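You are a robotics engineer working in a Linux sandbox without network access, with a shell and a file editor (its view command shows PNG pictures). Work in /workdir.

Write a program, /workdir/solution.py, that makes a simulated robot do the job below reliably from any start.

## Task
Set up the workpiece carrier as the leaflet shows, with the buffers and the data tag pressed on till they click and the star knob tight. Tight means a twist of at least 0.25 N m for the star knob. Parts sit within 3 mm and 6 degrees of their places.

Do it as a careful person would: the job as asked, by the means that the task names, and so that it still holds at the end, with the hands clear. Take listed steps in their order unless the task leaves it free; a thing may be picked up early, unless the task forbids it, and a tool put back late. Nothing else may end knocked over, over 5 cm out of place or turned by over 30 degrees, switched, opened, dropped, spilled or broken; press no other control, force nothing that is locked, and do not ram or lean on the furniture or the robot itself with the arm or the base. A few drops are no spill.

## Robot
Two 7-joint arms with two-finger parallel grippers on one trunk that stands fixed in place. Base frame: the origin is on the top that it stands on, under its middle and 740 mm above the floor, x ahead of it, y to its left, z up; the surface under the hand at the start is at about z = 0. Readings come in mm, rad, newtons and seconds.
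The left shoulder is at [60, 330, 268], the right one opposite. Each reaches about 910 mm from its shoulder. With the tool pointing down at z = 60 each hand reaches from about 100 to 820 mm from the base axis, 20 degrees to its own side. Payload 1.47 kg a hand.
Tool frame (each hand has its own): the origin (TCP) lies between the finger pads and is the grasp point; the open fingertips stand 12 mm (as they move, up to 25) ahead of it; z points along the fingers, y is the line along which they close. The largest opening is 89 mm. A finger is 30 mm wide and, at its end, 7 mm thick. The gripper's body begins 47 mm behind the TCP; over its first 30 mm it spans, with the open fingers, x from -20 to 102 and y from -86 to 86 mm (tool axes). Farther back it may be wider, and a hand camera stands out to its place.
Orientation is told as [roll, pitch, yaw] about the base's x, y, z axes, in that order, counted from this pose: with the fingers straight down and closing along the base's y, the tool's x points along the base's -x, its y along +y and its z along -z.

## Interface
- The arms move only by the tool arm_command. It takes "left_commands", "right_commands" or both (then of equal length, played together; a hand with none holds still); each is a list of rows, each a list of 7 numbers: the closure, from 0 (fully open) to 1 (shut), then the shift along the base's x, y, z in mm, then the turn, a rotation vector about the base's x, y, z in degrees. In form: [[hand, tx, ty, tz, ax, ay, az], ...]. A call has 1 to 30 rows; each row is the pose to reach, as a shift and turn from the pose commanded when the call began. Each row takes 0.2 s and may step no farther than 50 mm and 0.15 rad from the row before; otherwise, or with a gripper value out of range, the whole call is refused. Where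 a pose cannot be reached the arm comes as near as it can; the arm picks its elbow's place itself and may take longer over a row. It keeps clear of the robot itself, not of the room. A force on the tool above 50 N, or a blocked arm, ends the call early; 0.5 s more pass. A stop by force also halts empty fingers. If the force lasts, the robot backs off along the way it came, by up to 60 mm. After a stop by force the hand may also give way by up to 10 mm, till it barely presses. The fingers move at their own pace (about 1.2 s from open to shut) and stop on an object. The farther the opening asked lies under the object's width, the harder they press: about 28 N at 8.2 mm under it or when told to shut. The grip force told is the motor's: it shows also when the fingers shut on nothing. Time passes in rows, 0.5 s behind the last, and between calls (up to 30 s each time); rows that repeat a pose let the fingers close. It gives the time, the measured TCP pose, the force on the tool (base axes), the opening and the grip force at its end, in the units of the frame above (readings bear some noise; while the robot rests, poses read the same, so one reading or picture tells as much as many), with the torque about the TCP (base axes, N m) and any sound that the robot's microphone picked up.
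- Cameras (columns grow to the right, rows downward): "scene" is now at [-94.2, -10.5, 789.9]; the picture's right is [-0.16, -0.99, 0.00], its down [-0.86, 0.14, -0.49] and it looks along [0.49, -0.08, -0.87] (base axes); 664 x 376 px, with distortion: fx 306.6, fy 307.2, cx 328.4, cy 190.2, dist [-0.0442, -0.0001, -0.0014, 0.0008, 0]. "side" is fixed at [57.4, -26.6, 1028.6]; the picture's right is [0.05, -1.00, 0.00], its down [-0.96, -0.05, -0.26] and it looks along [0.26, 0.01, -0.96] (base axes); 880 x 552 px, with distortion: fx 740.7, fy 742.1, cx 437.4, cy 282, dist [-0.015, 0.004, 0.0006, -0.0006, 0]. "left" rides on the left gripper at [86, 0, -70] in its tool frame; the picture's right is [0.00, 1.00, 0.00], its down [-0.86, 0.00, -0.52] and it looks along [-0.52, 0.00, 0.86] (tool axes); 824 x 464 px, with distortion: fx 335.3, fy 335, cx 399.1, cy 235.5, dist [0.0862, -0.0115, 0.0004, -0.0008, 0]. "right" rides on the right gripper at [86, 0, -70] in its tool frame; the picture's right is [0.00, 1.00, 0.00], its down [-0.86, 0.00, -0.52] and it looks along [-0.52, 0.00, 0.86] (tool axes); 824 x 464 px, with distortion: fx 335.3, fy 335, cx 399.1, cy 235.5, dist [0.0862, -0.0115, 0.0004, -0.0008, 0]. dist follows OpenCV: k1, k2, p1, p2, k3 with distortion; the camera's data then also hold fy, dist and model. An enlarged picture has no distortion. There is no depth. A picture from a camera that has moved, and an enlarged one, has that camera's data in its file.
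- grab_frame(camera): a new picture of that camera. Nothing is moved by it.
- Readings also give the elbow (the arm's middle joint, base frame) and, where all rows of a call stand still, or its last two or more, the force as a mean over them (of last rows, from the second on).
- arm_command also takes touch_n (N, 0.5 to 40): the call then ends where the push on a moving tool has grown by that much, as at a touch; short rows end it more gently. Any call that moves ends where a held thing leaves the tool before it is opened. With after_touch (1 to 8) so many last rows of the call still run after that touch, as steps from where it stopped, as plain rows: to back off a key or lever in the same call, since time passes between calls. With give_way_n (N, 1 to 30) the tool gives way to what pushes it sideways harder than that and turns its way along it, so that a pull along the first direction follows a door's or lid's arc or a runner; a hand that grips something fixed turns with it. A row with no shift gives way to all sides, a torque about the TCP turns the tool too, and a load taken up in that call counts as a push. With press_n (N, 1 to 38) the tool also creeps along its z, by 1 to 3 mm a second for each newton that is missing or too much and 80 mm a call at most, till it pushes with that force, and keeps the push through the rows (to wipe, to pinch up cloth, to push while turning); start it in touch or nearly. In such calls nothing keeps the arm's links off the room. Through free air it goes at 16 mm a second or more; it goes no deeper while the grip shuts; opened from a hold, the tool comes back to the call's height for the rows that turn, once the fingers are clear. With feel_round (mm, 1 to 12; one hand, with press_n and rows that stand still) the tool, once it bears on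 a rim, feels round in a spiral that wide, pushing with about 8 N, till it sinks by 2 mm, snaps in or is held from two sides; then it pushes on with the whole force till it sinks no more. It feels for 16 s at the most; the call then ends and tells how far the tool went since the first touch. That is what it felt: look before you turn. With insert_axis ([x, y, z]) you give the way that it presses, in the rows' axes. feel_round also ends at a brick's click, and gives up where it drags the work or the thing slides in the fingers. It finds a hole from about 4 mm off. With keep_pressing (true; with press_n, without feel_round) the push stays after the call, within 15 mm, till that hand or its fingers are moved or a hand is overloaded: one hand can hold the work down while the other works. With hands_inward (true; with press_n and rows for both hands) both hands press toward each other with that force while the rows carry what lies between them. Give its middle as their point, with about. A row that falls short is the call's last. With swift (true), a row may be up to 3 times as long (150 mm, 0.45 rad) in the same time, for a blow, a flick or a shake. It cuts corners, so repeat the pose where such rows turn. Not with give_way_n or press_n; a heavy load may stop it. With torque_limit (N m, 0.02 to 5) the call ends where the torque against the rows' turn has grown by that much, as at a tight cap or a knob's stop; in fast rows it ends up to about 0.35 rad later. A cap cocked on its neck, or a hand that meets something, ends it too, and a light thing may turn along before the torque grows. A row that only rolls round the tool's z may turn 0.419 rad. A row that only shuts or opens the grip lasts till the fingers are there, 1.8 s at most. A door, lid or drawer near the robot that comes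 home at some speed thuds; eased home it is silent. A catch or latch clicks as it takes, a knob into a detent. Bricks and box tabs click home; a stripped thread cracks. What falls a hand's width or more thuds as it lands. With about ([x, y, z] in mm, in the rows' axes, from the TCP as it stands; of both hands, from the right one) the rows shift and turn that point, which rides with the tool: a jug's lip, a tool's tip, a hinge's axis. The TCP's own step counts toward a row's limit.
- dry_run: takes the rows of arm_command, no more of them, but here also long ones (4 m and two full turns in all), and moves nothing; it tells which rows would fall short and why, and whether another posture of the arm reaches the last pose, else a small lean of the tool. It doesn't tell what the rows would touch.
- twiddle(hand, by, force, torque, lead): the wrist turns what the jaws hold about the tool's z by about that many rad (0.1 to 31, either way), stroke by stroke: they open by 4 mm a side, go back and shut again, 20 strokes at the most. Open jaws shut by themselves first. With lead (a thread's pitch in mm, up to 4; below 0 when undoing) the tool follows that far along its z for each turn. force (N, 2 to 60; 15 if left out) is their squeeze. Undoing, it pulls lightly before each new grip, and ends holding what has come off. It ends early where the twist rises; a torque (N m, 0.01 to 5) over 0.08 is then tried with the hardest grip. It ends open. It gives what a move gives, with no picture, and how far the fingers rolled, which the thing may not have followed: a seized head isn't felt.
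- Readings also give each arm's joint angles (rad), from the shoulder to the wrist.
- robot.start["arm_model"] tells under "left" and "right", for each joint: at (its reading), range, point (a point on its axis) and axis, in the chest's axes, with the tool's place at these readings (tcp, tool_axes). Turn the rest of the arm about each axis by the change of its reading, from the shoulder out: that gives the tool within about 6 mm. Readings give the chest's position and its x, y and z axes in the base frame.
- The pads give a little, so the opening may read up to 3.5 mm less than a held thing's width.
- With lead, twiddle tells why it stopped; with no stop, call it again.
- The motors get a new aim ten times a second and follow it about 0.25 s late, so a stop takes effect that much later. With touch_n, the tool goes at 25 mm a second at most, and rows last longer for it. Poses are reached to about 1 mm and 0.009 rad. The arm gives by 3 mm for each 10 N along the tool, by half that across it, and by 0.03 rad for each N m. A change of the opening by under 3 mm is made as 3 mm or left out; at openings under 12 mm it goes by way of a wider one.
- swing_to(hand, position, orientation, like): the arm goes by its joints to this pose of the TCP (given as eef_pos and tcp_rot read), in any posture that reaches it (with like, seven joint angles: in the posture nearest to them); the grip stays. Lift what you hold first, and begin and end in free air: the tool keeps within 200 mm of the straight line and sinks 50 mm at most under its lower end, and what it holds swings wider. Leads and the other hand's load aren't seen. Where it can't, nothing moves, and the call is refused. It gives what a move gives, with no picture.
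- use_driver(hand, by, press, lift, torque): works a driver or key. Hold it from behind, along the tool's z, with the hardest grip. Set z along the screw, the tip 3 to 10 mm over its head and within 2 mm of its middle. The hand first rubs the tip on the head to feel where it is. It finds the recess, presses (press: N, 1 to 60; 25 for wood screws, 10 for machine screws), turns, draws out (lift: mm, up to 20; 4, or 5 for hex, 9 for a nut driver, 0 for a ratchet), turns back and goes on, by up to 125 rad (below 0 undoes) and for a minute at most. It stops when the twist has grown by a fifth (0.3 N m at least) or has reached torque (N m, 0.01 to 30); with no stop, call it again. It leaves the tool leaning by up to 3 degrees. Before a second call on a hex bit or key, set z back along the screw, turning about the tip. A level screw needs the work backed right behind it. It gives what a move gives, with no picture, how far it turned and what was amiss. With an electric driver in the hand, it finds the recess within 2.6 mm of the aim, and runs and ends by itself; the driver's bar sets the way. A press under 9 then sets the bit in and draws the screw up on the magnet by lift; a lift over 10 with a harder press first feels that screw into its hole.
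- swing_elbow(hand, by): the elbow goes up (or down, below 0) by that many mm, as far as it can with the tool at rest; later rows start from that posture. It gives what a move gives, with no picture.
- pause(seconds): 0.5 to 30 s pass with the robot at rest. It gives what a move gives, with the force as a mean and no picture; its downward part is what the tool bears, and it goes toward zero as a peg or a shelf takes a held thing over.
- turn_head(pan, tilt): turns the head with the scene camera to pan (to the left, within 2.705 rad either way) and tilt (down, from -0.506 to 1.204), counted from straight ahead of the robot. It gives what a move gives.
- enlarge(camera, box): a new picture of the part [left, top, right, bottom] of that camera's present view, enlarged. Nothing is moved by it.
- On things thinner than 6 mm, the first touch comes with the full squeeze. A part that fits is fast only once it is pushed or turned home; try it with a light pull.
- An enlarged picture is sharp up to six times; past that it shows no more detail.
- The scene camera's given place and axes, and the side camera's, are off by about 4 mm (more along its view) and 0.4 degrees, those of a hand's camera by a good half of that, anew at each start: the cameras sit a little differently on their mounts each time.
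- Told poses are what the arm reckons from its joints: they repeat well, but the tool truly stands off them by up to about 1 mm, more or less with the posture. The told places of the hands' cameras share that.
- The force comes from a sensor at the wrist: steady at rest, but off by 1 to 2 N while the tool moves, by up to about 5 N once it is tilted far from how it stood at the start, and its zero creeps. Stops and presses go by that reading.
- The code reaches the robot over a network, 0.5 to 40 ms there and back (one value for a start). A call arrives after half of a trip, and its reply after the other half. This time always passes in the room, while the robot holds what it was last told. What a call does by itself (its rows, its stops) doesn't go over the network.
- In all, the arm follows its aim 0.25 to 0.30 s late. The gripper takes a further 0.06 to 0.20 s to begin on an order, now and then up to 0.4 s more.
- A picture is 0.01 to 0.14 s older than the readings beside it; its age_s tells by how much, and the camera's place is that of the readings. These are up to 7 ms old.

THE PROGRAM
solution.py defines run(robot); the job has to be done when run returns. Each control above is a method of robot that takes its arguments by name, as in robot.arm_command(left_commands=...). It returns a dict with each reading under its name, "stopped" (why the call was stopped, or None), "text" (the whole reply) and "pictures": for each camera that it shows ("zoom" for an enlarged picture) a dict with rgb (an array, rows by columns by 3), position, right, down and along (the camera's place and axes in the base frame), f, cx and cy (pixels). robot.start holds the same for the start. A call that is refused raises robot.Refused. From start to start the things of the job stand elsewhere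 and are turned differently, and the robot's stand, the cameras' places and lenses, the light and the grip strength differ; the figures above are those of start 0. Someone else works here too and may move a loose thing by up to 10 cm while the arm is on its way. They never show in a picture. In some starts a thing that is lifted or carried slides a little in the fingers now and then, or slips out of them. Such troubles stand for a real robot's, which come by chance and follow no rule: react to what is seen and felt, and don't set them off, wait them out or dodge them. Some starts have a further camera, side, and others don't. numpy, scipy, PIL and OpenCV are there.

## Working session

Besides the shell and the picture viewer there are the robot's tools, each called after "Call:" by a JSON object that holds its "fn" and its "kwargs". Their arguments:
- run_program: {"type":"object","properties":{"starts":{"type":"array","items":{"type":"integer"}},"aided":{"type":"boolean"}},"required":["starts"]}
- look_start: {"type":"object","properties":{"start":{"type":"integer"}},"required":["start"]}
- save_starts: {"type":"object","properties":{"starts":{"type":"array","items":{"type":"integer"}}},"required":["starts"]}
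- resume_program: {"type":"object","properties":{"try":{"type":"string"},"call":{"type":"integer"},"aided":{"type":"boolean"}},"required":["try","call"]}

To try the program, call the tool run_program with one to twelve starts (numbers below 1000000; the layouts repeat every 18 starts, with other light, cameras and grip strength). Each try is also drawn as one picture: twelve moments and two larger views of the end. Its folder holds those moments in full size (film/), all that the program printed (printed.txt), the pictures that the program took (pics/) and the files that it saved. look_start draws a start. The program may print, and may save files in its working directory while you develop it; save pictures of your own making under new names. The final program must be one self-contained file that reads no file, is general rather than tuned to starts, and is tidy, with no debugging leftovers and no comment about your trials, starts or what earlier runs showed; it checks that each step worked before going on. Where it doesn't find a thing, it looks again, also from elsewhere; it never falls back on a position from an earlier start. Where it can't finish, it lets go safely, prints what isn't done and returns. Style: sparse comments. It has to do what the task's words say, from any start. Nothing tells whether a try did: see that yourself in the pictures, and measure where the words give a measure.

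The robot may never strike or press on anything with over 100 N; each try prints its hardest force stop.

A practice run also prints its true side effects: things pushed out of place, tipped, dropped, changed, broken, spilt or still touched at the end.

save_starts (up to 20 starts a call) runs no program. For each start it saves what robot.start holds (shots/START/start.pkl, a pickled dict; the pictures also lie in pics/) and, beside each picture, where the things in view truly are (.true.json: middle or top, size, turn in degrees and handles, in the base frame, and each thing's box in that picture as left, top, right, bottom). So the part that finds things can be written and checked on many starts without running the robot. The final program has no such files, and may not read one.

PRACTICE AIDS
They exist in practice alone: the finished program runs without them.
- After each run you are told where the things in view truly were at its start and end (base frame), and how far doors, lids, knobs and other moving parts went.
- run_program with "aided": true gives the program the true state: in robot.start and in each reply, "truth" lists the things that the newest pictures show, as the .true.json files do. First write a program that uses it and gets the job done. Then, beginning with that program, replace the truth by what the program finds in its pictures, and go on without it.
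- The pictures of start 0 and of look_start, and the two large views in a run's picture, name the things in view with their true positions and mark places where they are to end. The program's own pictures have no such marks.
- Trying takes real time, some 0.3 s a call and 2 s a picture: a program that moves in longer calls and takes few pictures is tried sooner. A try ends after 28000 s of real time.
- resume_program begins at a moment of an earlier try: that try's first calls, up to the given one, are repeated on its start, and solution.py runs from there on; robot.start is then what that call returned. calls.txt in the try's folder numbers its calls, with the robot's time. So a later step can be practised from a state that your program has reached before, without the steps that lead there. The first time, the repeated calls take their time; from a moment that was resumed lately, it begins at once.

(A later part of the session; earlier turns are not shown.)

```bash
cd /workdir && cat src/e_finding.py
```

```text
# ---------------------------------------------------------------- finding things

CELL = 4.0
AREA = np.stack(np.meshgrid(np.arange(20, 700, CELL), np.arange(-620, 620, CELL), [0.0], indexing='ij'), -1)[:, :, 0]
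DOUBTFUL = 35
REVERSAL = {'buffer': 20, 'tag': 13, 'thin pin': 48, 'thick pin': 48}
TINT = {'buffer': 'black', 'thick pin': 'black', 'tag': 'yellow', 'bush': 'yellow', 'knob': 'red',
        'washer': 'plain', 'thin pin': 'plain', 'nest': 'blue'}


def plan_views(views, images, z, solids=()):
    """Each image as a map of the area at height z; NaN where its view does not see."""
    points = (AREA + UP * np.asarray(z)[..., None]).reshape(-1, 3)
    maps = [np.where(view.sees(points, solids).reshape(AREA.shape[:2]),
                     sample(image.astype(np.float32), view.project(points).reshape(*AREA.shape[:2], 2)), np.nan)
            for view, image in zip(views, images)]
    return np.array(maps)


def tint_map(views, tint, z, solids=()):
    return plan_views(views, [view.tints[tint] for view in views], z, solids)


def mean_seen(maps):
    return np.nansum(maps, 0) / np.maximum(np.isfinite(maps).sum(0), 1)


def peaks(scores, spacing, least):
    cells = np.argwhere((scores == ndimage.maximum_filter(scores, int(2 * spacing / CELL) + 1)) & (scores > least))
    return sorted(map(tuple, cells), key=lambda cell: -scores[cell])


def rectangles(filled, inner, outer, turns, least=0.25):
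    """Poses on the table at which the inner rectangle is filled and the rest of the outer one is empty."""
    reach = int(norm(outer[1][:2]) / CELL) + 3
    grid = np.stack(np.meshgrid(*[np.arange(-reach, reach + 1) * CELL] * 2, [0], indexing='ij'), -1)[:, :, 0]
    scores = []
    for turn in turns:
        inside, around = (ramp(distance(grid @ turn_z(turn), (T, half + 99 * UP, False)), CELL / 2, -CELL / 2)
                          for T, half, _ in (inner, outer))
        kernel = inside / inside.sum() - (around - inside) / (around - inside).sum()
        scores.append(cv2.filter2D(filled.astype(np.float32), -1, kernel.astype(np.float32), borderType=cv2.BORDER_CONSTANT))
    scores = np.array(scores)
    return [pose(AREA[cell], turn_z(turns[scores[:, cell[0], cell[1]].argmax()])) for cell in peaks(scores.max(0), 60, least)]


def rate_flat(thing, views, solids, riders):
    solids = solids + solids_of(Thing(rider.kind, thing.T @ rider.seat) for rider in riders)
    refine(thing, views, (14, 9, 6, 4), UPRIGHT if thing.kind == 'nest' else FLAT, solids)
    share, length = np.transpose([edge_support(refine(Thing(thing.kind, thing.T), [view], (4, 2.5, 1.5), FLAT, solids), [view], solids)
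                                  for view in views])
    thing.score = share @ length / (length.sum() + 5)
    return thing


def find_flat(kind, views, others, known=None, riders=()):
    """The best fit for the carrier, a board or the nest, clear of the others; None if there is none."""
    length, width, top = PLATES[kind][0]
    solids, options = solids_of(others), []
    likely = -90 if 'board' in kind else heading(known.T) if known and kind == 'carrier' else None
    if known:
        thing = rate_flat(Thing(kind, known.T), views, solids, riders)
        options.append((thing.score + 0.12, thing) if thing.score > 0.3 else (0.4, Thing(kind, known.T)))
    for level in (0, 30) if kind == 'nest' else (0,):
        places = rectangles(mean_seen(tint_map(views, TINT.get(kind, 'covered'), top + level)),
                            box((0, 0, 0), (length, width, 0)), box((0, 0, 0), (length + 30, width + 30, 0)), range(0, 180, 4))
        places = [T for T in places if kind == 'nest' or all(norm(T[:2, 3] - t.T[:2, 3]) > 120 for t in others if t.kind != 'nest')]
        for T, turn in itertools.product(places[:4], range(0, 360, 90 if 'board' in kind else 180)):
            thing = rate_flat(Thing(kind, shifted(T, UP * level) @ pose(R=turn_z(turn))), views, solids, riders)
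            askew = 0 if likely is None else 1 - np.cos(np.radians(heading(thing.T) - likely))
            if thing.score > 0.25:
                options.append((thing.score - 0.15 * askew, thing))
    return max(options, key=lambda option: option[0], default=(0, None))[1]


def find_leaflet(views, solids):
    """Finds the foot of the leaflet, which faces the robot."""
    white = mean_seen(tint_map(views, 'white', 0, solids))
    places = rectangles(white, box((0, 6, 0), (420, 12, 0)), box((0, 0, 0), (450, 24, 0)), range(-130, -50, 2), 0.45)
    return [refine(Thing('leaflet', T), views, (10, 6, 4), FLAT) for T in places[:1]]


def find_clutter(views, things):
    """Boxes round whatever else covers the mat, and a map of the bare mat."""
    solids = ROBOT_SOLIDS + solids_of(things)
    maps = tint_map(views, 'covered', 0, solids)
    bare = np.nan_to_num(maps, nan=1).min(0) < 0.5
    covered = ndimage.binary_opening(ndimage.binary_closing(~bare & np.isfinite(maps).any(0), iterations=2), iterations=7)
    boxes, band = [], 8
    for row in range(0, len(covered), band):
        for run, in ndimage.find_objects(ndimage.label(covered[row:row + band].mean(0) > 0.5)[0]):
            low, high = AREA[row, run.start], AREA[row, run.stop - 1] + [band * CELL, 0, 80]
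            boxes.append(box((low + high) / 2, high - low))
    return boxes, bare


def spots(views, tint, things, clutter):
    """Places of that tint where the pictures show edges that the known things do not account for."""
    covers = ROBOT_SOLIDS + solids_of(t for t in things if t.kind not in PLATES) + [(T, half + 15, False) for T, half, _ in clutter]
    covers += [(t.T @ LABELS[t.kind][0], *LABELS[t.kind][1:]) for t in things if t.kind in LABELS]
    images = []
    for view in views:
        edges = ramp(view.edges, 0.4, 0.8).astype(np.float32)
        for thing in (t for t in things if t.kind in PLATES):
            points = outline(thing.kind, apply(inverse(thing.T), view.eye), 1)[0]
            for pixel in view.project(apply(thing.T, np.vstack([points, points * [1, 1, 0]]))).round().astype(int).tolist():
                cv2.circle(edges, pixel, 3, 0, -1)
        grid = np.indices(edges.shape)[::-1, 1::3, 1::3].transpose(1, 2, 0)
        covered = hidden(view.ground(grid.reshape(-1, 2)), view.eye, covers + view.fingers, 4).reshape(grid.shape[:2])
        free = cv2.resize(np.float32(~covered), tuple(view.size))
        blobs = [cv2.GaussianBlur(image * free, (0, 0), width * view.scale(view.ground(view.size[None] / 2)[0]))
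                 for image, width in ((edges, 12), (np.float32(view.tints[tint]), 7))]
        images.append(np.sqrt(blobs[0] * blobs[1]))
    level = ground_level(AREA, things) + 14
    scores = mean_seen(plan_views(views, images, level, ROBOT_SOLIDS + solids_of(t for t in things if t.kind == 'leaflet')))
    return [AREA[cell] + UP * level[cell] for cell in peaks(scores, 12, 0.08)]


def axis_choices(kind):
    tilts = (0, 90) if 'pin' in kind else (0, 14, 27, 40, 53, 66, 78, 90, 106, 122, 140, 160, 180)
    counts = [max(1, round((48 if 'pin' in kind else 26) * np.sin(np.radians(tilt)))) for tilt in tilts]
    return [turn_z(360 * k / count) @ turn_y(tilt) for tilt, count in zip(tilts, counts) for k in range(count)]


@functools.lru_cache(None)
def template(kind, slant):
    """The outline and some inner points, about the thing's middle, as seen from that many degrees off its axis."""
    shape = 'plain knob' if kind == 'knob' else kind
    points, tangents, weights = round_outline(shape, turn_y(slant) @ [0, 0.01, 400], 2.5)
    levels = np.linspace(2, height(kind) - 2, 3)
    inner = np.vstack([circle(6) * 0.7 * np.interp(z, *np.array(PROFILES[kind]).T[::-1]) + UP * z for z in levels])
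    return points - UP * height(kind) / 2, tangents, weights, inner - UP * height(kind) / 2


class Patch:
    """A view's surroundings of a point, at one pixel to the mm, as evidence for edges and tints."""
    HALF = 64

    def __init__(self, view, point, solids):
        self.point, self.range = point, norm(view.eye - point)
        self.axes = turn_onto(UP, point - view.eye)
        plane = np.indices((2 * self.HALF,) * 2)[::-1].transpose(1, 2, 0) - self.HALF
        places = point + plane @ self.axes[:, :2].T
        self.seen = view.sees(places.reshape(-1, 3), solids).reshape(places.shape[:2])
        rgb = sample(view.smooth(0.8 if view.scale(point) < 2.2 else 1.6), view.project(places))
        edges = [cv2.GaussianBlur(cv2.dilate(layer, np.ones((3, 3))), (0, 0), 0.9) for layer in edge_layers(rgb)]
        self.edges = np.array([layer - np.maximum(1.1 * cv2.GaussianBlur(layer, (0, 0), 5), 0.3) for layer in edges]) * self.seen
        self.tints = tints(rgb, view.hand.mat)

    def flatten(self, offsets):
        local = offsets @ self.axes
        return local[:, :2] / (1 + local[:, 2:] / self.range)

    def scores(self, kind, turns, heights, shifts):
        """Evidence for the thing, for each of its turns, with its middle at that height and each shift."""
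        tint = np.minimum(self.tints[TINT[kind]] - 0.5, 0.5 * (TINT[kind] != 'plain')) * self.seen
        layers = np.float32(np.concatenate([self.edges, tint[None]])).ravel()
        size = 2 * self.HALF
        steps = self.flatten(shifts).round().astype(int) @ [1, size]
        result = []
        for R, z in zip(turns, heights):
            back = -self.axes[:, 2] @ R
            points, tangents, weights, inner = template(kind, 5 * round(angle_between(back, UP) / 5))
            R = R @ turn_z(np.degrees(np.arctan2(back[1], back[0])))
            pixels = self.flatten(np.vstack([points, inner]) @ R.T + UP * (z - self.point[2])).round().astype(int)
            along = tangents @ R.T @ self.axes
            layer = np.r_[np.round(np.arctan2(along[:, 0], -along[:, 1]) * 8 / np.pi).astype(int) % 8, [8] * len(inner)]
            cells = layer * size * size + (pixels + self.HALF) @ [1, size]
            result.append(np.r_[weights, [1.0] * len(inner)] @ layers.take(cells[:, None] + steps, mode='clip'))
        return np.array(result)


def resting_heights(kind, R, levels):
    """The heights of the thing's middle where it lies on one of the levels or stands in a hole there."""
    lift = -((part_cloud(kind) - UP * height(kind) / 2) @ R[2]).min()
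    sunk = [level - SHANK[kind] for level in levels if kind in SHANK and R[2, 2] > 0.99 and level > SHANK[kind]]
    return [level + lift for level in [*levels, *sunk]]


def gleam(view, pin, solids):
    """Evidence for a polished pin, whose edges are faint: it stands out from the ground all along."""
    spine = apply(pin.T, np.arange(0.5, height(pin.kind))[:, None] * UP)
    across = np.cross(pin.axis, unit(pin.centre - view.eye))
    offsets = np.r_[-22, -18, 18, 22, np.arange(-3.5, 4)]
    light = np.log(sample(view.smooth(0.8), view.project(spine[:, None] + offsets[:, None] * unit(across))).mean(2) + 20)
    contrast = np.maximum(np.abs(light[:, 4:] - np.median(light[:, :4])).max(1), np.ptp(light[:, 4:], axis=1))
    return (2 * ramp(contrast, 0.15, 0.4) - 1.4)[view.sees(spine, solids)].sum() * norm(across)


def evidence(thing, views, solids):
    """How much of the pictures the thing explains, in mm of edge for each view that sees it."""
    total = []
    for view in views:
        share, length = edge_support(refine(Thing(thing.kind, thing.T), [view], (1.5,), CAMERA_PLAY, solids), [view], solids)
        inner = apply(thing.T, template(thing.kind, 0)[3] + UP * height(thing.kind) / 2)
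        inner = inner[view.sees(inner, solids)]
        if len(inner) > 4:
            tint = tints(sample(view.smooth(0.8), view.project(inner)[None]), view.hand.mat)[TINT[thing.kind]].mean()
            total.append((share - 0.3) * length - 150 * max(0.55 - tint, 0)
                         + (gleam(view, thing, solids) if thing.kind == 'thin pin' else 0))
    return sum(total) / max(len(total), 1.5)


def implausibility(thing, things):
    """A penalty for a thing that floats, sinks into another or leans on nothing."""
    points = apply(thing.T, part_cloud(thing.kind))
    room = np.min([distance(points, solid) for solid in solids_of(things) + ROBOT_SOLIDS], 0)
    if thing.kind in SHANK and abs(thing.axis[2]) > 0.98 and thing.T[2, 3] > 3 and any(
            norm(apply(t.T, [x, y, 0])[:2] - thing.centre[:2]) < 4 for t in things if t.kind in PLATES for x, y, _ in PLATES[t.kind][1]):
        return 6 * (thing.tilt > 100)
    misfit = max(abs(min(room.min(), points[:, 2].min())) - 2.5, 0)
    leaning = room[points[:, 2] > points[:, 2].min() + 4].min() < 3
    resting = min(abs(thing.tilt - tilt) for tilt in RESTING_TILTS[thing.kind]) < 8
    return 6 * misfit + 20 * (not leaning and not resting) + 6 * (thing.tilt > 100)


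def ranked(things):
    return sorted(things, key=lambda thing: -thing.score)


def reversed_pose(thing):
    return thing.T @ pose(UP * REVERSAL[thing.kind], turn_y(180))


def judged(kind, T, views, things):
    solids = ROBOT_SOLIDS + solids_of(things)
    thing = refine(Thing(kind, T), views, (3, 2, 1.5, 1), (5, 5, 5, 0.1, 0.1, 0.3), solids)
    if kind == 'washer' and thing.tilt > 90:
        thing.T = thing.T @ pose(UP * height(kind), turn_y(180))
    thing.score = evidence(thing, views, solids) - implausibility(thing, things)
    return thing


def search(kinds, point, views, things, keep=3):
    """Poses of things of these kinds that rest near the point, the best first."""
    views = [view for view in views if view.sees(point + circle(6) * 10, ROBOT_SOLIDS).sum() > 2]
    patches = [Patch(view, point, ROBOT_SOLIDS + solids_of(t for t in things if t.kind not in PLATES)) for view in views]
    shifts = np.stack(np.meshgrid(*[np.arange(-16, 17, 1.6)] * 2, [0]), -1).reshape(-1, 3)
    levels = {*ground_level(point + shifts, things),
              *(t.T[2, 3] + height(t.kind) for t in things if t.kind in PROFILES and t.tilt < 5 and norm((t.centre - point)[:2]) < 20)}
    found = []
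    for kind in kinds if views else ():
        turns, heights = zip(*[(R, z) for R in axis_choices(kind) for z in resting_heights(kind, R, levels)])
        scores = sum(patch.scores(kind, turns, heights, shifts) for patch in patches)
        taken = []
        for k in np.argsort(-scores.max(1)):
            if all(angle_between(turns[k][:, 2], turns[j][:, 2]) > 20 or abs(heights[k] - heights[j]) > 5 for j in taken):
                taken.append(k)
            if len(taken) == keep:
                break
        options = [judged(kind, pose([*(point + shifts[scores[k].argmax()])[:2], heights[k]], turns[k] @ turn_z(spin))
                          @ pose(-UP * height(kind) / 2), views, things)
                   for k in taken for spin in ((0, 20, 40) if kind == 'knob' else (0,))]
        for _ in range(3 * (kind in REVERSAL)):
            best = ranked(options)[0]
            options.append(judged(kind, reversed_pose(best), views, things))
            if options[-1].score < best.score:
                break
        found += options
    return ranked(found)


def find_parts(views, wanted, things, clutter, ruled_out=(), remembered=()):
    """Finds the wanted number of each kind of round part among the known things."""
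    parts = []
    for tint in ('red', 'yellow', 'black', 'plain'):
        kinds = [kind for kind in wanted if wanted[kind] and TINT[kind] == tint and kind in PROFILES]
        if not kinds:
            continue
        places = spots(views, tint, things + parts, clutter)[:14 if tint == 'plain' else sum(wanted[k] for k in kinds) + 4]
        options = [thing for point in places for thing in search(kinds, point, views, things + parts)]
        for thing in ranked(options + [thing for thing in remembered if thing.kind in kinds]):
            if (thing.score > 0 and sum(part.kind == thing.kind for part in parts) < wanted[thing.kind]
                    and all(norm(thing.centre - other.centre) > 20 for other in parts + [t for t in ruled_out if t.kind == thing.kind])):
                parts.append(thing)
    return parts


def identify(thing, views, things, clutter=()):
    """Explanations of what close views show at the thing's place, or else nearby; the best first."""
    if thing.kind == 'nest':
        options = [refine(Thing('nest', thing.T @ pose(R=turn_z(turn) @ turn_y(tilt))), views, (8, 5, 3, 2, 1))
                   for turn in (0, 180) for tilt in (0, -10, 10)]
        for option in options:
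            option.score = 150 * (edge_support(option, views, solids_of(things))[0] - 0.25)
        return ranked(options)
    alike = [kind for kind in KIT if TINT[kind] == TINT[thing.kind]]
    options = ranked(search(alike, thing.centre, views, things, 4) + [judged(thing.kind, thing.T, views, things)])
    if options[0].score < DOUBTFUL:
        options = ranked(options + find_parts(views, {thing.kind: 1}, things, clutter))
    if norm(options[0].centre - thing.centre) > 8:
        options = ranked(options + search(alike, options[0].centre, views, things, 4))
    return options


def settle(thing, views, solids):
    """Takes a thing that nearly stands or lies for one that does so exactly, and fits it again."""
    nearest = 90 * round(thing.tilt / 90)
    freedom = (5, 5, 5, 0.1, 0.1, 0.3)
    if abs(thing.tilt - nearest) < (3 if thing.kind == 'nest' else 7):
        axis = unit(thing.axis * ([1, 1, 0] if nearest == 90 else UP))
        thing.T = pose(thing.centre - axis * height(thing.kind) / 2, turn_onto(thing.axis, axis) @ thing.T[:3, :3])
        freedom = freedom if nearest == 90 else UPRIGHT
    return refine(thing, views, (1.5, 1, 0.8), freedom, solids)
```

```bash
cd /workdir && cat src/f_planning.py
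```

```text
# ---------------------------------------------------------------- grasps

# Where the fingers may take a part: from and to which height, and its width there.
BANDS = {
    'buffer': [(0.5, 19.5, 38)], 'tag': [(0.5, 12.3, 29.8)], 'washer': [(0.4, 7.6, 31.4)], 'nest': [(0, 16, 48)],
    'bush': [(14.5, 22.5, 27.6), (1.7, 14, 17.7)], 'knob': [(16, 25, 38.5), (0, 16, 18.4)],
    'thin pin': [(18, 30, 21.8), (30, 47, 11.8), (1.6, 18, 11.7)],
    'thick pin': [(18, 30, 21.8), (30, 47, 15.7), (1.6, 18, 11.7)],
}
# Up to which tilt a part that is let go falls on its foot, and between which tilts on its side.
TOPPLES = {'buffer': (30, 78, 102), 'tag': (35, 82, 98), 'washer': (50, 0, 0), 'nest': (12, 0, 0), 'bush': (10, 55, 108),
           'knob': (10, 45, 108), 'thin pin': (-1, 75, 105), 'thick pin': (-1, 75, 105)}
APPROACH = 55.0


class Grip(NamedTuple):
    T: np.ndarray
    lean: int
    width: float
    cost: float


class Plan(NamedTuple):
    cost: float
    hand: Hand
    grip: Grip
    opening: float
    pick: np.ndarray
    place: np.ndarray
    station: np.ndarray


@functools.lru_cache(None)
def grips(kind):
    """The ways to hold a part, as poses of the tool in the part's frame."""
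    result = []
    for low, high, width in BANDS[kind]:
        tip = fingertip(width)
        wider = [solid for solid in own_solids(kind) if kind in PROFILES and solid[1][0] > width / 2 + 3]
        fingers = np.vstack([points for points, _ in gripper_pieces(round(width))[:3]])
        choices = (((0, 180), range(-30, 40, 10), (0,)) if kind == 'nest'
                   else ((0,), range(-170, 190, 10), (0, -5, 5, -9, 9)))
        for yaw, lean, offset, depth in itertools.product(*choices, (0, 1.25, 2.5, 4, 6, 8, 12)):
            T = pose(UP * (low + high) / 2 - tool(yaw, lean) @ [offset, 0, tip - depth], tool(yaw, lean))
            x, _, z = apply(inverse(T), np.arange(low + 0.25, high, 0.5)[:, None] * UP).T
            contact = 0.5 * ramp(np.minimum(15 - np.abs(x), tip - z), 0, 3.5).sum()
            if contact > 3 and all(distance(apply(T, fingers), solid).min() > 1.5 for solid in wider):
                result.append(Grip(T, lean, width, 5 / min(contact, 10) + 0.05 * abs(offset) + 0.02 * abs(depth - 6)))
    if kind in PROFILES:
        # End to end, which only serves to fetch a lying part out of a tight spot.
        for yaw, offset, depth in itertools.product((90, -90), (0, -6, 6, -11, 11), (4, 7)):
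            R = turn_y(90) @ tool(yaw)
            T = pose(UP * height(kind) / 2 - R @ [offset, 0, fingertip(height(kind)) - depth], R)
            result.append(Grip(T, 90, height(kind), 4 + 0.1 * abs(offset) + 4 / depth))
    return result


@functools.lru_cache(None)
def spins(step):
    return np.array([pose(R=turn_z(turn)) for turn in range(0, 360, step)])


@functools.lru_cache(None)
def gripper_corners(gap):
    tips, *_, body, camera, _ = (points for points, _ in gripper_pieces(round(gap)))
    groups = [tips[tips[:, 1] > 0], tips[tips[:, 1] < 0], body, camera]
    return np.vstack([box_surface(group.min(0), group.max(0), 100) for group in groups])


def corners_clear(poses, gap, room):
    """A quick first test for many poses of the tool."""
    points = gripper_corners(gap) @ poses[:, :3, :3].transpose(0, 2, 1) + poses[:, None, :3, 3]
    return np.minimum(room.around(points[:, :16], 1), room.around(points[:, 16:], 1)) > 0.9


def tightness(T, gaps, room):
    """A cost for how close the gripper at T comes to things; it may come closer from above than from the side."""
    if any(room.clearance(T, gap, 1) < 0.9 for gap in gaps):
        return np.inf
    return 0.25 * (4.5 - min(room.clearance(shifted(T, UP * 4), gap, 4.5) for gap in gaps)) ** 2


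def backed(T, by):
    return shifted(T, -by * T[:3, 2])


def seating(hand, kind, grip, seat, room):
    """The cost and the tool's pose of the best way to put the part in its seat with this grip."""
    best = np.inf, None
    if not -40 <= grip.lean <= 60 or kind == 'knob' and (grip.width < 30 or grip.lean or abs(grip.T[0, 3]) > 1):
        return best
    poses = seat @ spins(360 if kind == 'nest' else 15) @ grip.T
    options = [(hand.effort(T), T) for T in poses[corners_clear(poses, grip.width + 6, room)]]
    for effort, T in sorted(options, key=lambda option: option[0]):
        if effort < best[0]:
            best = min(best, (effort + tightness(T, (grip.width, grip.width + 6), room), T), key=lambda option: option[0])
    return best[0] + (abs(grip.lean) / 25) ** 1.5, best[1]


def station(hand, bare, room):
    """A free place on the mat, with a bearing in which the tool can lean far to both sides there."""
    raised = Room([(shifted(T, UP * 20), half, is_round) for T, half, is_round in room.solids])
    free, places = ndimage.distance_transform_edt(np.pad(bare, 1))[1:-1:6, 1:-1:6] * CELL, AREA[::6, ::6]
    headroom = np.min([distance(places + UP * 180, solid) for solid in ROBOT_SOLIDS + hand.cell.backdrop()], 0)
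    costs = norm(places - [340, 300 * hand.side, 0]) / 250 + ramp(headroom, 220, 80) * 3 - np.minimum(free, 80) / 30

    def roomy(place, yaw, lean):
        return all(raised.clearance(backed(pose(place + UP * 38, tool(yaw, lean)), by), 50, 7) > 6 for by in (90, 45, 0))

    options = []
    for cost, place in sorted(zip(costs[free > 35], places[free > 35]), key=lambda option: option[0])[:150]:
        if len(options) > 8 and cost > sorted(option[0] for option in options)[8]:
            break
        for yaw in range(0, 360, 30):
            if roomy(place, yaw, 60) and roomy(place, yaw, -28):
                poses = [pose(place + UP * 38, tool(yaw, lean)) for lean in (60, -28)]
                cramped = sum(not roomy(place, yaw + turn, 60) for turn in (-20, 20))
                used = sum(norm(place - T[:3, 3]) < 80 and turn_z(yaw)[:, 0] @ T[:3, 0] > 0.7 for T in hand.cell.stations[:-1])
                strain = sum(hand.strain(shifted(T, -UP * 15)) for T in poses)
                options.append((cost + 0.5 * cramped + 2 * used + strain, pose(place, turn_z(yaw)), poses))
    for cost, place, poses in sorted(options, key=lambda option: option[0])[:20]:
        if np.isfinite(cost) and hand.route(shifted(poses[0], UP * 30), poses):
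            return place
    return None


def stages_left(kind, tilt):
    """How many more times a part that is let go at this tilt has to be handled; None if it might fall either way."""
    upright, low, high = TOPPLES[kind]
    return 1 if tilt <= upright else 2 if low <= tilt <= high else 3 if tilt > 165 else None


def setting_down(hand, thing, grip, place, room):
    """The cost and the tool's pose of the best way to set the part down with this grip, nearer to upright."""
    options = [(np.inf, None)]
    for lean in range(-25, 61, 5) if place is not None else ():
        R = tool(0, lean) @ grip.T[:3, :3].T
        tilt = angle_between(R[:, 2], UP)
        stages = stages_left(thing.kind, tilt)
        if stages is None:
            continue
        idle = len(hand.cell.stations) * (1 < stages >= (stages_left(thing.kind, thing.tilt) or 3))
        if stages == 2 and ('pin' in thing.kind or abs(R[1, 2]) > 0.5):
            R = turn_z(-np.degrees(np.arctan2(R[1, 2], R[0, 2]))) @ R
        T = place @ pose(UP * resting_heights(thing.kind, R, [0])[0], R) @ pose(-UP * height(thing.kind) / 2) @ grip.T
        drop = max(1.2 - apply(T, gripper_corners(grip.width))[:16, 2].min(), 0)
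        askew = min(abs(tilt - resting) for resting in RESTING_TILTS.get(thing.kind, (0,)))
        if drop < 6:
            options.append((6 * stages + 10 * idle + drop / 2 + askew / 12 + ((lean - 10) / 35) ** 2, shifted(T, UP * drop)))
    best = options[0]
    for cost, T in sorted(options[1:], key=lambda option: option[0]):
        if cost < best[0]:
            cost += tightness(T, (grip.width, grip.width + 10), room) + hand.effort(T)
            best = min(best, (cost, T), key=lambda option: option[0])
    return best


def picks(thing, grip, room):
    """Poses of the tool that take the thing with this grip, from above and with the corners clear, and their costs."""
    step = 360 if thing.kind == 'nest' else 60 if thing.kind == 'knob' and grip.width > 30 else 15
    poses = thing.T @ spins(step) @ grip.T
    poses = poses[(poses[:, 2, 2] < -0.45) & (poses[:, 2, 0] > -0.6)]
    costs = (np.degrees(np.arccos(np.clip(-poses[:, 2, 2], -1, 1))) / 45) ** 2 + 2 * poses[:, 2, 1] ** 2
    if thing.tilt > 45:
        # A lying part rolls aside, so one finger may come down close along it.
        poses = np.vstack([poses @ pose([0, shift, 0]) for shift in (0, -3, 3)])
        costs = np.r_[costs, costs + 3, costs + 3]
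    clear = corners_clear(poses, grip.width + 5, room) if len(poses) else []
    return poses[clear], costs[clear]


def picking(grip, T, room):
    """The cost of the pick and the opening to come with."""
    tight, opening = min((tightness(T, (grip.width, grip.width + extra), room) + 2.5 - extra / 4, grip.width + extra)
                         for extra in (10, 5))
    if np.isinf(tight) or any(room.clearance(backed(T, by), opening, 3) < 2 for by in (12, 25, 40, APPROACH)):
        return np.inf, opening
    return tight, opening


def plans(cell, thing, seat):
    """Ways to take the thing to its seat, or to a better pose on the table; the best first."""
    room = cell.room(but=thing)
    stations = functools.lru_cache(None)(lambda hand: station(hand, cell.bare_mat(but=thing), room))

    def by_grip(hand, grip, poses, awkward):
        """Yields ever closer lower bounds of the cost, and a plan once its cost is known."""
        cost = grip.cost + np.clip(-hand.side * thing.centre[1] / 40, 0, 3.5)
        for T in cell.tried:
            awkward = awkward + 1.5 * (np.abs(poses - T)[:, :3] < [0.3, 0.3, 0.3, 15]).all((1, 2))
        yield cost + awkward.min() + min(abs(grip.lean) / 25, 3.3) ** 1.5 + 2, None
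        awkward = awkward + [hand.effort(T) for T in poses]
        yield cost + awkward.min() + min(abs(grip.lean) / 25, 3.3) ** 1.5 + 1, None
        (onward, place), via = seating(hand, thing.kind, grip, seat, room), None
        if onward > 7:
            yield cost + awkward.min() + 7, None
            staging = setting_down(hand, thing, grip, stations(hand), room)
            if staging[0] < onward:
                (onward, place), via = staging, stations(hand)
        found = []
        for k in np.argsort(awkward):
            bound = cost + onward + awkward[k]
            while found and found[0][0] <= bound:
                yield heapq.heappop(found)[::2]
            yield bound, None
            tight, opening = picking(grip, poses[k], room)
            heapq.heappush(found, (bound + tight, k, Plan(bound + tight, hand, grip, opening, poses[k], place, via)))
        yield from (entry[::2] for entry in sorted(found))

    searches = [by_grip(hand, grip, *options) for grip in grips(thing.kind) for options in [picks(thing, grip, room)]
                for hand in cell.hands if len(options[0])]
    for cost, plan in heapq.merge(*searches, key=lambda entry: entry[0]):
        if np.isinf(cost):
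            return
        if plan:
            yield plan


def touching(thing, R, spot, toward, gap):
    """The pose in which the shut fingers, going toward the spot, have come within that gap of the thing."""
    fingers = np.vstack([piece for piece, _ in gripper_pieces(0)[:2]]) @ R.T
    toe = fingers[fingers[:, 2] < fingers[:, 2].min() + 2].mean(0)
    places = spot - toe - np.arange(60, 0, -1.0)[:, None] * toward
    return pose(places[np.argmax(Room(thing.solids()).around(fingers + places[:, None], 4) < gap)], R)


def shoves(cell, thing):
    """Ways to get a part out of a tight spot with shut fingers, behind it or on its top; the best first."""
    room, points, options = cell.room(but=thing), apply(thing.T, part_cloud(thing.kind)) + UP * 3, []
    leanings = [(0, 0), *itertools.product(range(0, 360, 30), (20, 35, 50))]
    for bearing, length in itertools.product(range(0, 360, 10), (50, 100)):
        way = turn_z(bearing)[:, 0]
        rear = (points[points @ way < (points @ way).min() + 3].mean(0) - thing.centre) * [1, 1, 0]
        if (angle_between(-rear, way) > 20
                or any(room.around(points + way * by) < min(room.around(points), 0) for by in range(10, length + 30, 10))):
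            continue
        space = sum(room.around(thing.centre[None] + way * length + UP * z, z) / z for z in (30, 130))
        rolls = thing.tilt > 45 and abs(thing.axis @ way) < 0.9
        for on_top, (yaw, lean), spin in itertools.product((False, True)[:2 - rolls], leanings, range(0, 360, 90)):
            R = tool(bearing + yaw, lean) @ turn_z(spin)
            askew = np.abs(way @ R[:, :2]).min() + abs(np.cross(UP, way) @ R[:, 2])
            options.append((lean / 30 + (3 if on_top else 2 * askew) - 8 * space, R, way * length, on_top))
    for _, R, travel, on_top in sorted(options, key=lambda option: option[0])[:3000]:
        spot, way = thing.centre * [1, 1, 0] + UP * 5, unit(travel)
        # On a pin the fingers come down behind the collar.
        behind = ('pin' in thing.kind) * (11 + np.abs(way @ R[:, :2]) @ [15.5, 7.5])
        T = touching(thing, R, spot - way * behind, -UP, 0) if on_top else touching(thing, R, spot, way, 3.5)
        poses = [backed(T, by) for by in (0, 20, APPROACH)] + [shifted(T, way * by) for by in range(20, 1 + round(norm(travel)), 20)]
        if all(room.clearance(each, 0, 2) > 1 for each in poses):
            yield from ((hand, T, travel, on_top) for hand in sorted(cell.hands, key=lambda hand: hand.effort(T)) if hand.strain(T) < 3)
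```

```bash
cd /workdir && cat src/g_cell.py
```

```text
# ---------------------------------------------------------------- looking

# Poses from which a hand sees its half of the table: x, y, z, bearing and lean; each round looks from elsewhere.
SURVEYS = [((335, 290, 380, 180, 19), (255, 135, 390, 0, 12)),
           ((345, 400, 385, 180, 24), (290, 140, 390, 0, 5)),
           ((330, 170, 385, 180, 22), (300, 380, 390, 0, 10))]
PLATE_KINDS = ('carrier', 'board B', 'board A')


def zoom_box(T, point, zoom):
    """The part of a hand camera's picture that lies round the point."""
    local = apply(inverse(T @ CAMERA), point)
    ray = local[:2] / local[2]
    half = np.array([412, 232]) / zoom
    middle = np.clip([399, 235] + 335 * ray * (1 + 0.08 * ray @ ray), half, [824, 464] - half)
    return [int(value) for value in np.r_[middle - half, middle + half]]


def view_pose(eye, point, yaw):
    """A pose of the tool whose camera, at eye, has the point well clear of the fingers; None if it would not."""
    sight = turn_z(-yaw) @ (point - eye)
    R = tool(yaw, np.clip(23 - np.degrees(np.arctan2(sight[0], -sight[2])), 0, 55))
    T = pose(eye - R @ CAMERA[:3, 3], R)
    x, y, z = apply(inverse(T @ CAMERA), point)
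    return T if abs(x) < 0.7 * z and -0.45 * z < y < 0.02 * z else None


class Cell:
    """The robot and what it knows of the things on the table."""

    def __init__(self, robot):
        self.robot, self.reply = robot, robot.start
        self.things, self.clutter, self.ruled_out, self.tried, self.stations = [], [], [], [], []
        self.fast = False
        self.bare = None
        self.rounds = itertools.cycle(SURVEYS)
        self.hands = Hand(self, 'left'), Hand(self, 'right')

    def ask(self, name, **arguments):
        try:
            reply = getattr(self.robot, name)(**arguments)
        except self.robot.Refused as refusal:
            raise Trouble(f'{name} was refused: {refusal}')
        heard = ' '.join(line for line in reply['text'].splitlines() if line.startswith('heard'))
        for sound in re.findall('snap|click|pop', heard):
            self.fast = sound != 'pop'
        return reply

    def call(self, name, **arguments):
        self.reply = self.ask(name, **arguments)
        return self.reply

    def first(self, kind):
        return next((thing for thing in self.things if thing.kind == kind), None)

    def others(self, but=None):
        return [thing for thing in self.things if thing is not but and all(thing is not hand.held for hand in self.hands)]

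    def solids(self, but=None):
        return ROBOT_SOLIDS + self.clutter + self.backdrop()[:1] + solids_of(self.others(but))

    def room(self, but=None):
        return Room(KEEP_OFF + self.solids(but))

    def backdrop(self):
        """The wall, taken to stand right behind the leaflet, and the leaflet."""
        leaflet = self.first('leaflet')
        return [box((leaflet.T[0, 3] + 250, 0, 500), (100, 3000, 1000)), *leaflet.solids()] if leaflet else []

    def fitted(self):
        return [thing for thing in self.things if thing.seat is not None]

    def bare_mat(self, but):
        bare = self.bare.copy()
        for solid in solids_of(thing for thing in self.others(but) if thing.kind in KIT):
            bare &= distance(AREA * [1, 1, 0] + UP * solid[0][2, 3], solid) > 0
        return bare

    def move_carrier(self, T):
        self.first('carrier').T = T
        for thing in self.fitted():
            thing.T = T @ thing.seat

    def use(self, hand):
        for other in self.hands:
            if other is not hand:
                other.park()

    def picture(self, hand, box):
        reply = self.ask('enlarge', camera=hand.name, box=box)
        return View(reply['pictures']['zoom'], hand, hand.T, hand.gap)

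    def close_up(self, hand, point, zoom):
        return self.picture(hand, zoom_box(hand.T, point, zoom))

    def look(self, hand, point, zoom, earlier=(), high=250, out=140, yaws=(180, 135, 225, 90, 270)):
        """Goes and takes a picture of the point, from another side than the earlier ones; None if it cannot."""
        options, solids, room = [], self.solids(), self.room()
        for bearing in circle(12):
            eye = point * [1, 1, 0] + out * bearing + UP * high
            if any(angle_between(bearing, (view.eye - point) * [1, 1, 0]) < 80 for view in earlier):
                continue
            blocked = hidden(point + circle(8) * 12, eye, [s for s in solids if distance(point, s) > 3], 0).mean()
            for T in (view_pose(eye, point, yaw) for yaw in yaws):
                if T is not None and room.clearance(T, OPEN) > 20:
                    options.append((hand.effort(T) + 2 * blocked, T))
        for cost, T in sorted(options, key=lambda option: option[0])[:6]:
            if np.isfinite(cost) and hand.go(T):
                return self.close_up(hand, point, zoom)
        return None

    def overview(self):
        views = []
        for hand, poses in zip(self.hands, [next(self.rounds)] * 2):
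            own = []
            if self.things:
                self.use(hand)
            for x, y, z, yaw, lean in poses:
                T = pose([x, y * hand.side, z], tool(yaw, lean))
                if not (self.things or own) or not hand.go(T):
                    hand.swing(T)
                hand.raise_elbow()
                own.append(self.picture(hand, [100, 0, 700, 338]))
            if hand.mat is None:
                hand.mat = np.mean([mat_colour(view) for view in own], 0)
            views += own
            hand.park()
        return views

    def map_table(self):
        """Finds the flat things, the leaflet and the clutter, and calibrates the cameras on them."""
        views = []
        for _ in SURVEYS:
            views += self.overview()
            flats = []
            for kind in ('nest', *PLATE_KINDS):
                flats += filter(None, [find_flat(kind, views, flats)])
            plates, leaflet = [thing for thing in flats if thing.kind != 'nest'], find_leaflet(views, solids_of(flats))
            if leaflet and sum(plate.score > 0.36 for plate in plates) == 3:
                break
        if len(plates) < 3 or not leaflet:
            raise Trouble('the carrier, a board or the leaflet is not in sight')
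        self.things = flats + leaflet
        calibrate(views + self.carrier_views(), plates, (8, 6, 4, 3, 2, 1.5, 1))
        self.clutter, self.bare = find_clutter(views, self.things)
        return views

    def survey(self):
        """Looks over the whole table for everything that is not yet fitted."""
        if self.bare is None:
            self.things = []
            views = self.map_table()
        else:
            views = self.overview()
            for kind in ('nest', *PLATE_KINDS):
                known, flats = self.first(kind), [t for t in self.things if t.kind in PLATES and t.kind != kind and t.seat is None]
                if known not in self.fitted():
                    found = find_flat(kind, views, flats, known, self.fitted() * (kind == 'carrier'))
                    self.things = [thing for thing in [*self.things, found] if thing and thing is not known]
        remembered = [thing for thing in self.things if thing.kind in PROFILES and thing.seat is None]
        self.things = [thing for thing in self.things if thing not in remembered]
        for thing in self.things:
            if thing.kind in PLATES and thing.seat is None and thing.score > 0.3:
                refine(thing, views, (5, 3, 2, 1.5), UPRIGHT if thing.kind == 'nest' else FLAT, self.solids(but=thing))
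        self.move_carrier(self.first('carrier').T)
        for thing in remembered:
            thing.score = min(thing.score, 22)
        wanted = {kind: count - sum(thing.kind == kind for thing in self.fitted()) for kind, count in KIT.items()}
        self.things += find_parts(views, wanted, self.things, self.clutter, self.ruled_out, remembered)

    def carrier_views(self):
        middle, views = apply(self.first('carrier').T, UP * PLATE_TOP), []
        for hand in self.hands:
            own = []
            for yaws in ((180,), (90 * hand.side, 60 * hand.side)):
                own += filter(None, [self.look(hand, middle, 1.2, own, 270, 80, yaws)])
            views += own
            hand.park()
        return views

    def further_view(self, thing, views):
        for hand in sorted(self.hands, key=lambda hand: -hand.side * thing.centre[1]):
            self.use(hand)
            view = self.look(hand, thing.centre, 1.4 if thing.kind == 'nest' else 2.6, views)
            if view:
                return [view]
        return []

    def inspect(self, thing):
        """Looks at a loose thing from side after side, till its pose is beyond doubt, and corrects it."""
        views, others = self.further_view(thing, []), self.others(but=thing)
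        for _ in range(3):
            views += self.further_view(thing, views)
            best, *rest = identify(thing, views, others, self.clutter)
            log('inspect', thing.kind, thing.centre, [v.n for v in views], [(o.kind, round(o.tilt), round(o.score)) for o in [best, *rest[:3]]], best.centre) #DEV
            if best.kind != thing.kind or best.score < 15:
                break
            rivals = [other for other in rest if other.kind != best.kind or angle_between(other.axis, best.axis) > 25
                      or other.kind == 'nest' and other.T[:3, 0] @ best.T[:3, 0] < 0]
            moved, thing.T = norm(best.centre - thing.centre), best.T
            if moved < 25 and best.score > max([DOUBTFUL] + [rival.score + 9 for rival in rivals]):
                break
        if best.kind != thing.kind or best.score < 28:
            self.things.remove(thing)
            self.ruled_out.append(thing)
            raise Trouble(f'the {thing.kind} is not where it was seen')
        thing.T, thing.score = settle(best, views, solids_of(others)).T, best.score
        log_views('inspect', views, [thing], thing.centre) #DEV
        return views
```

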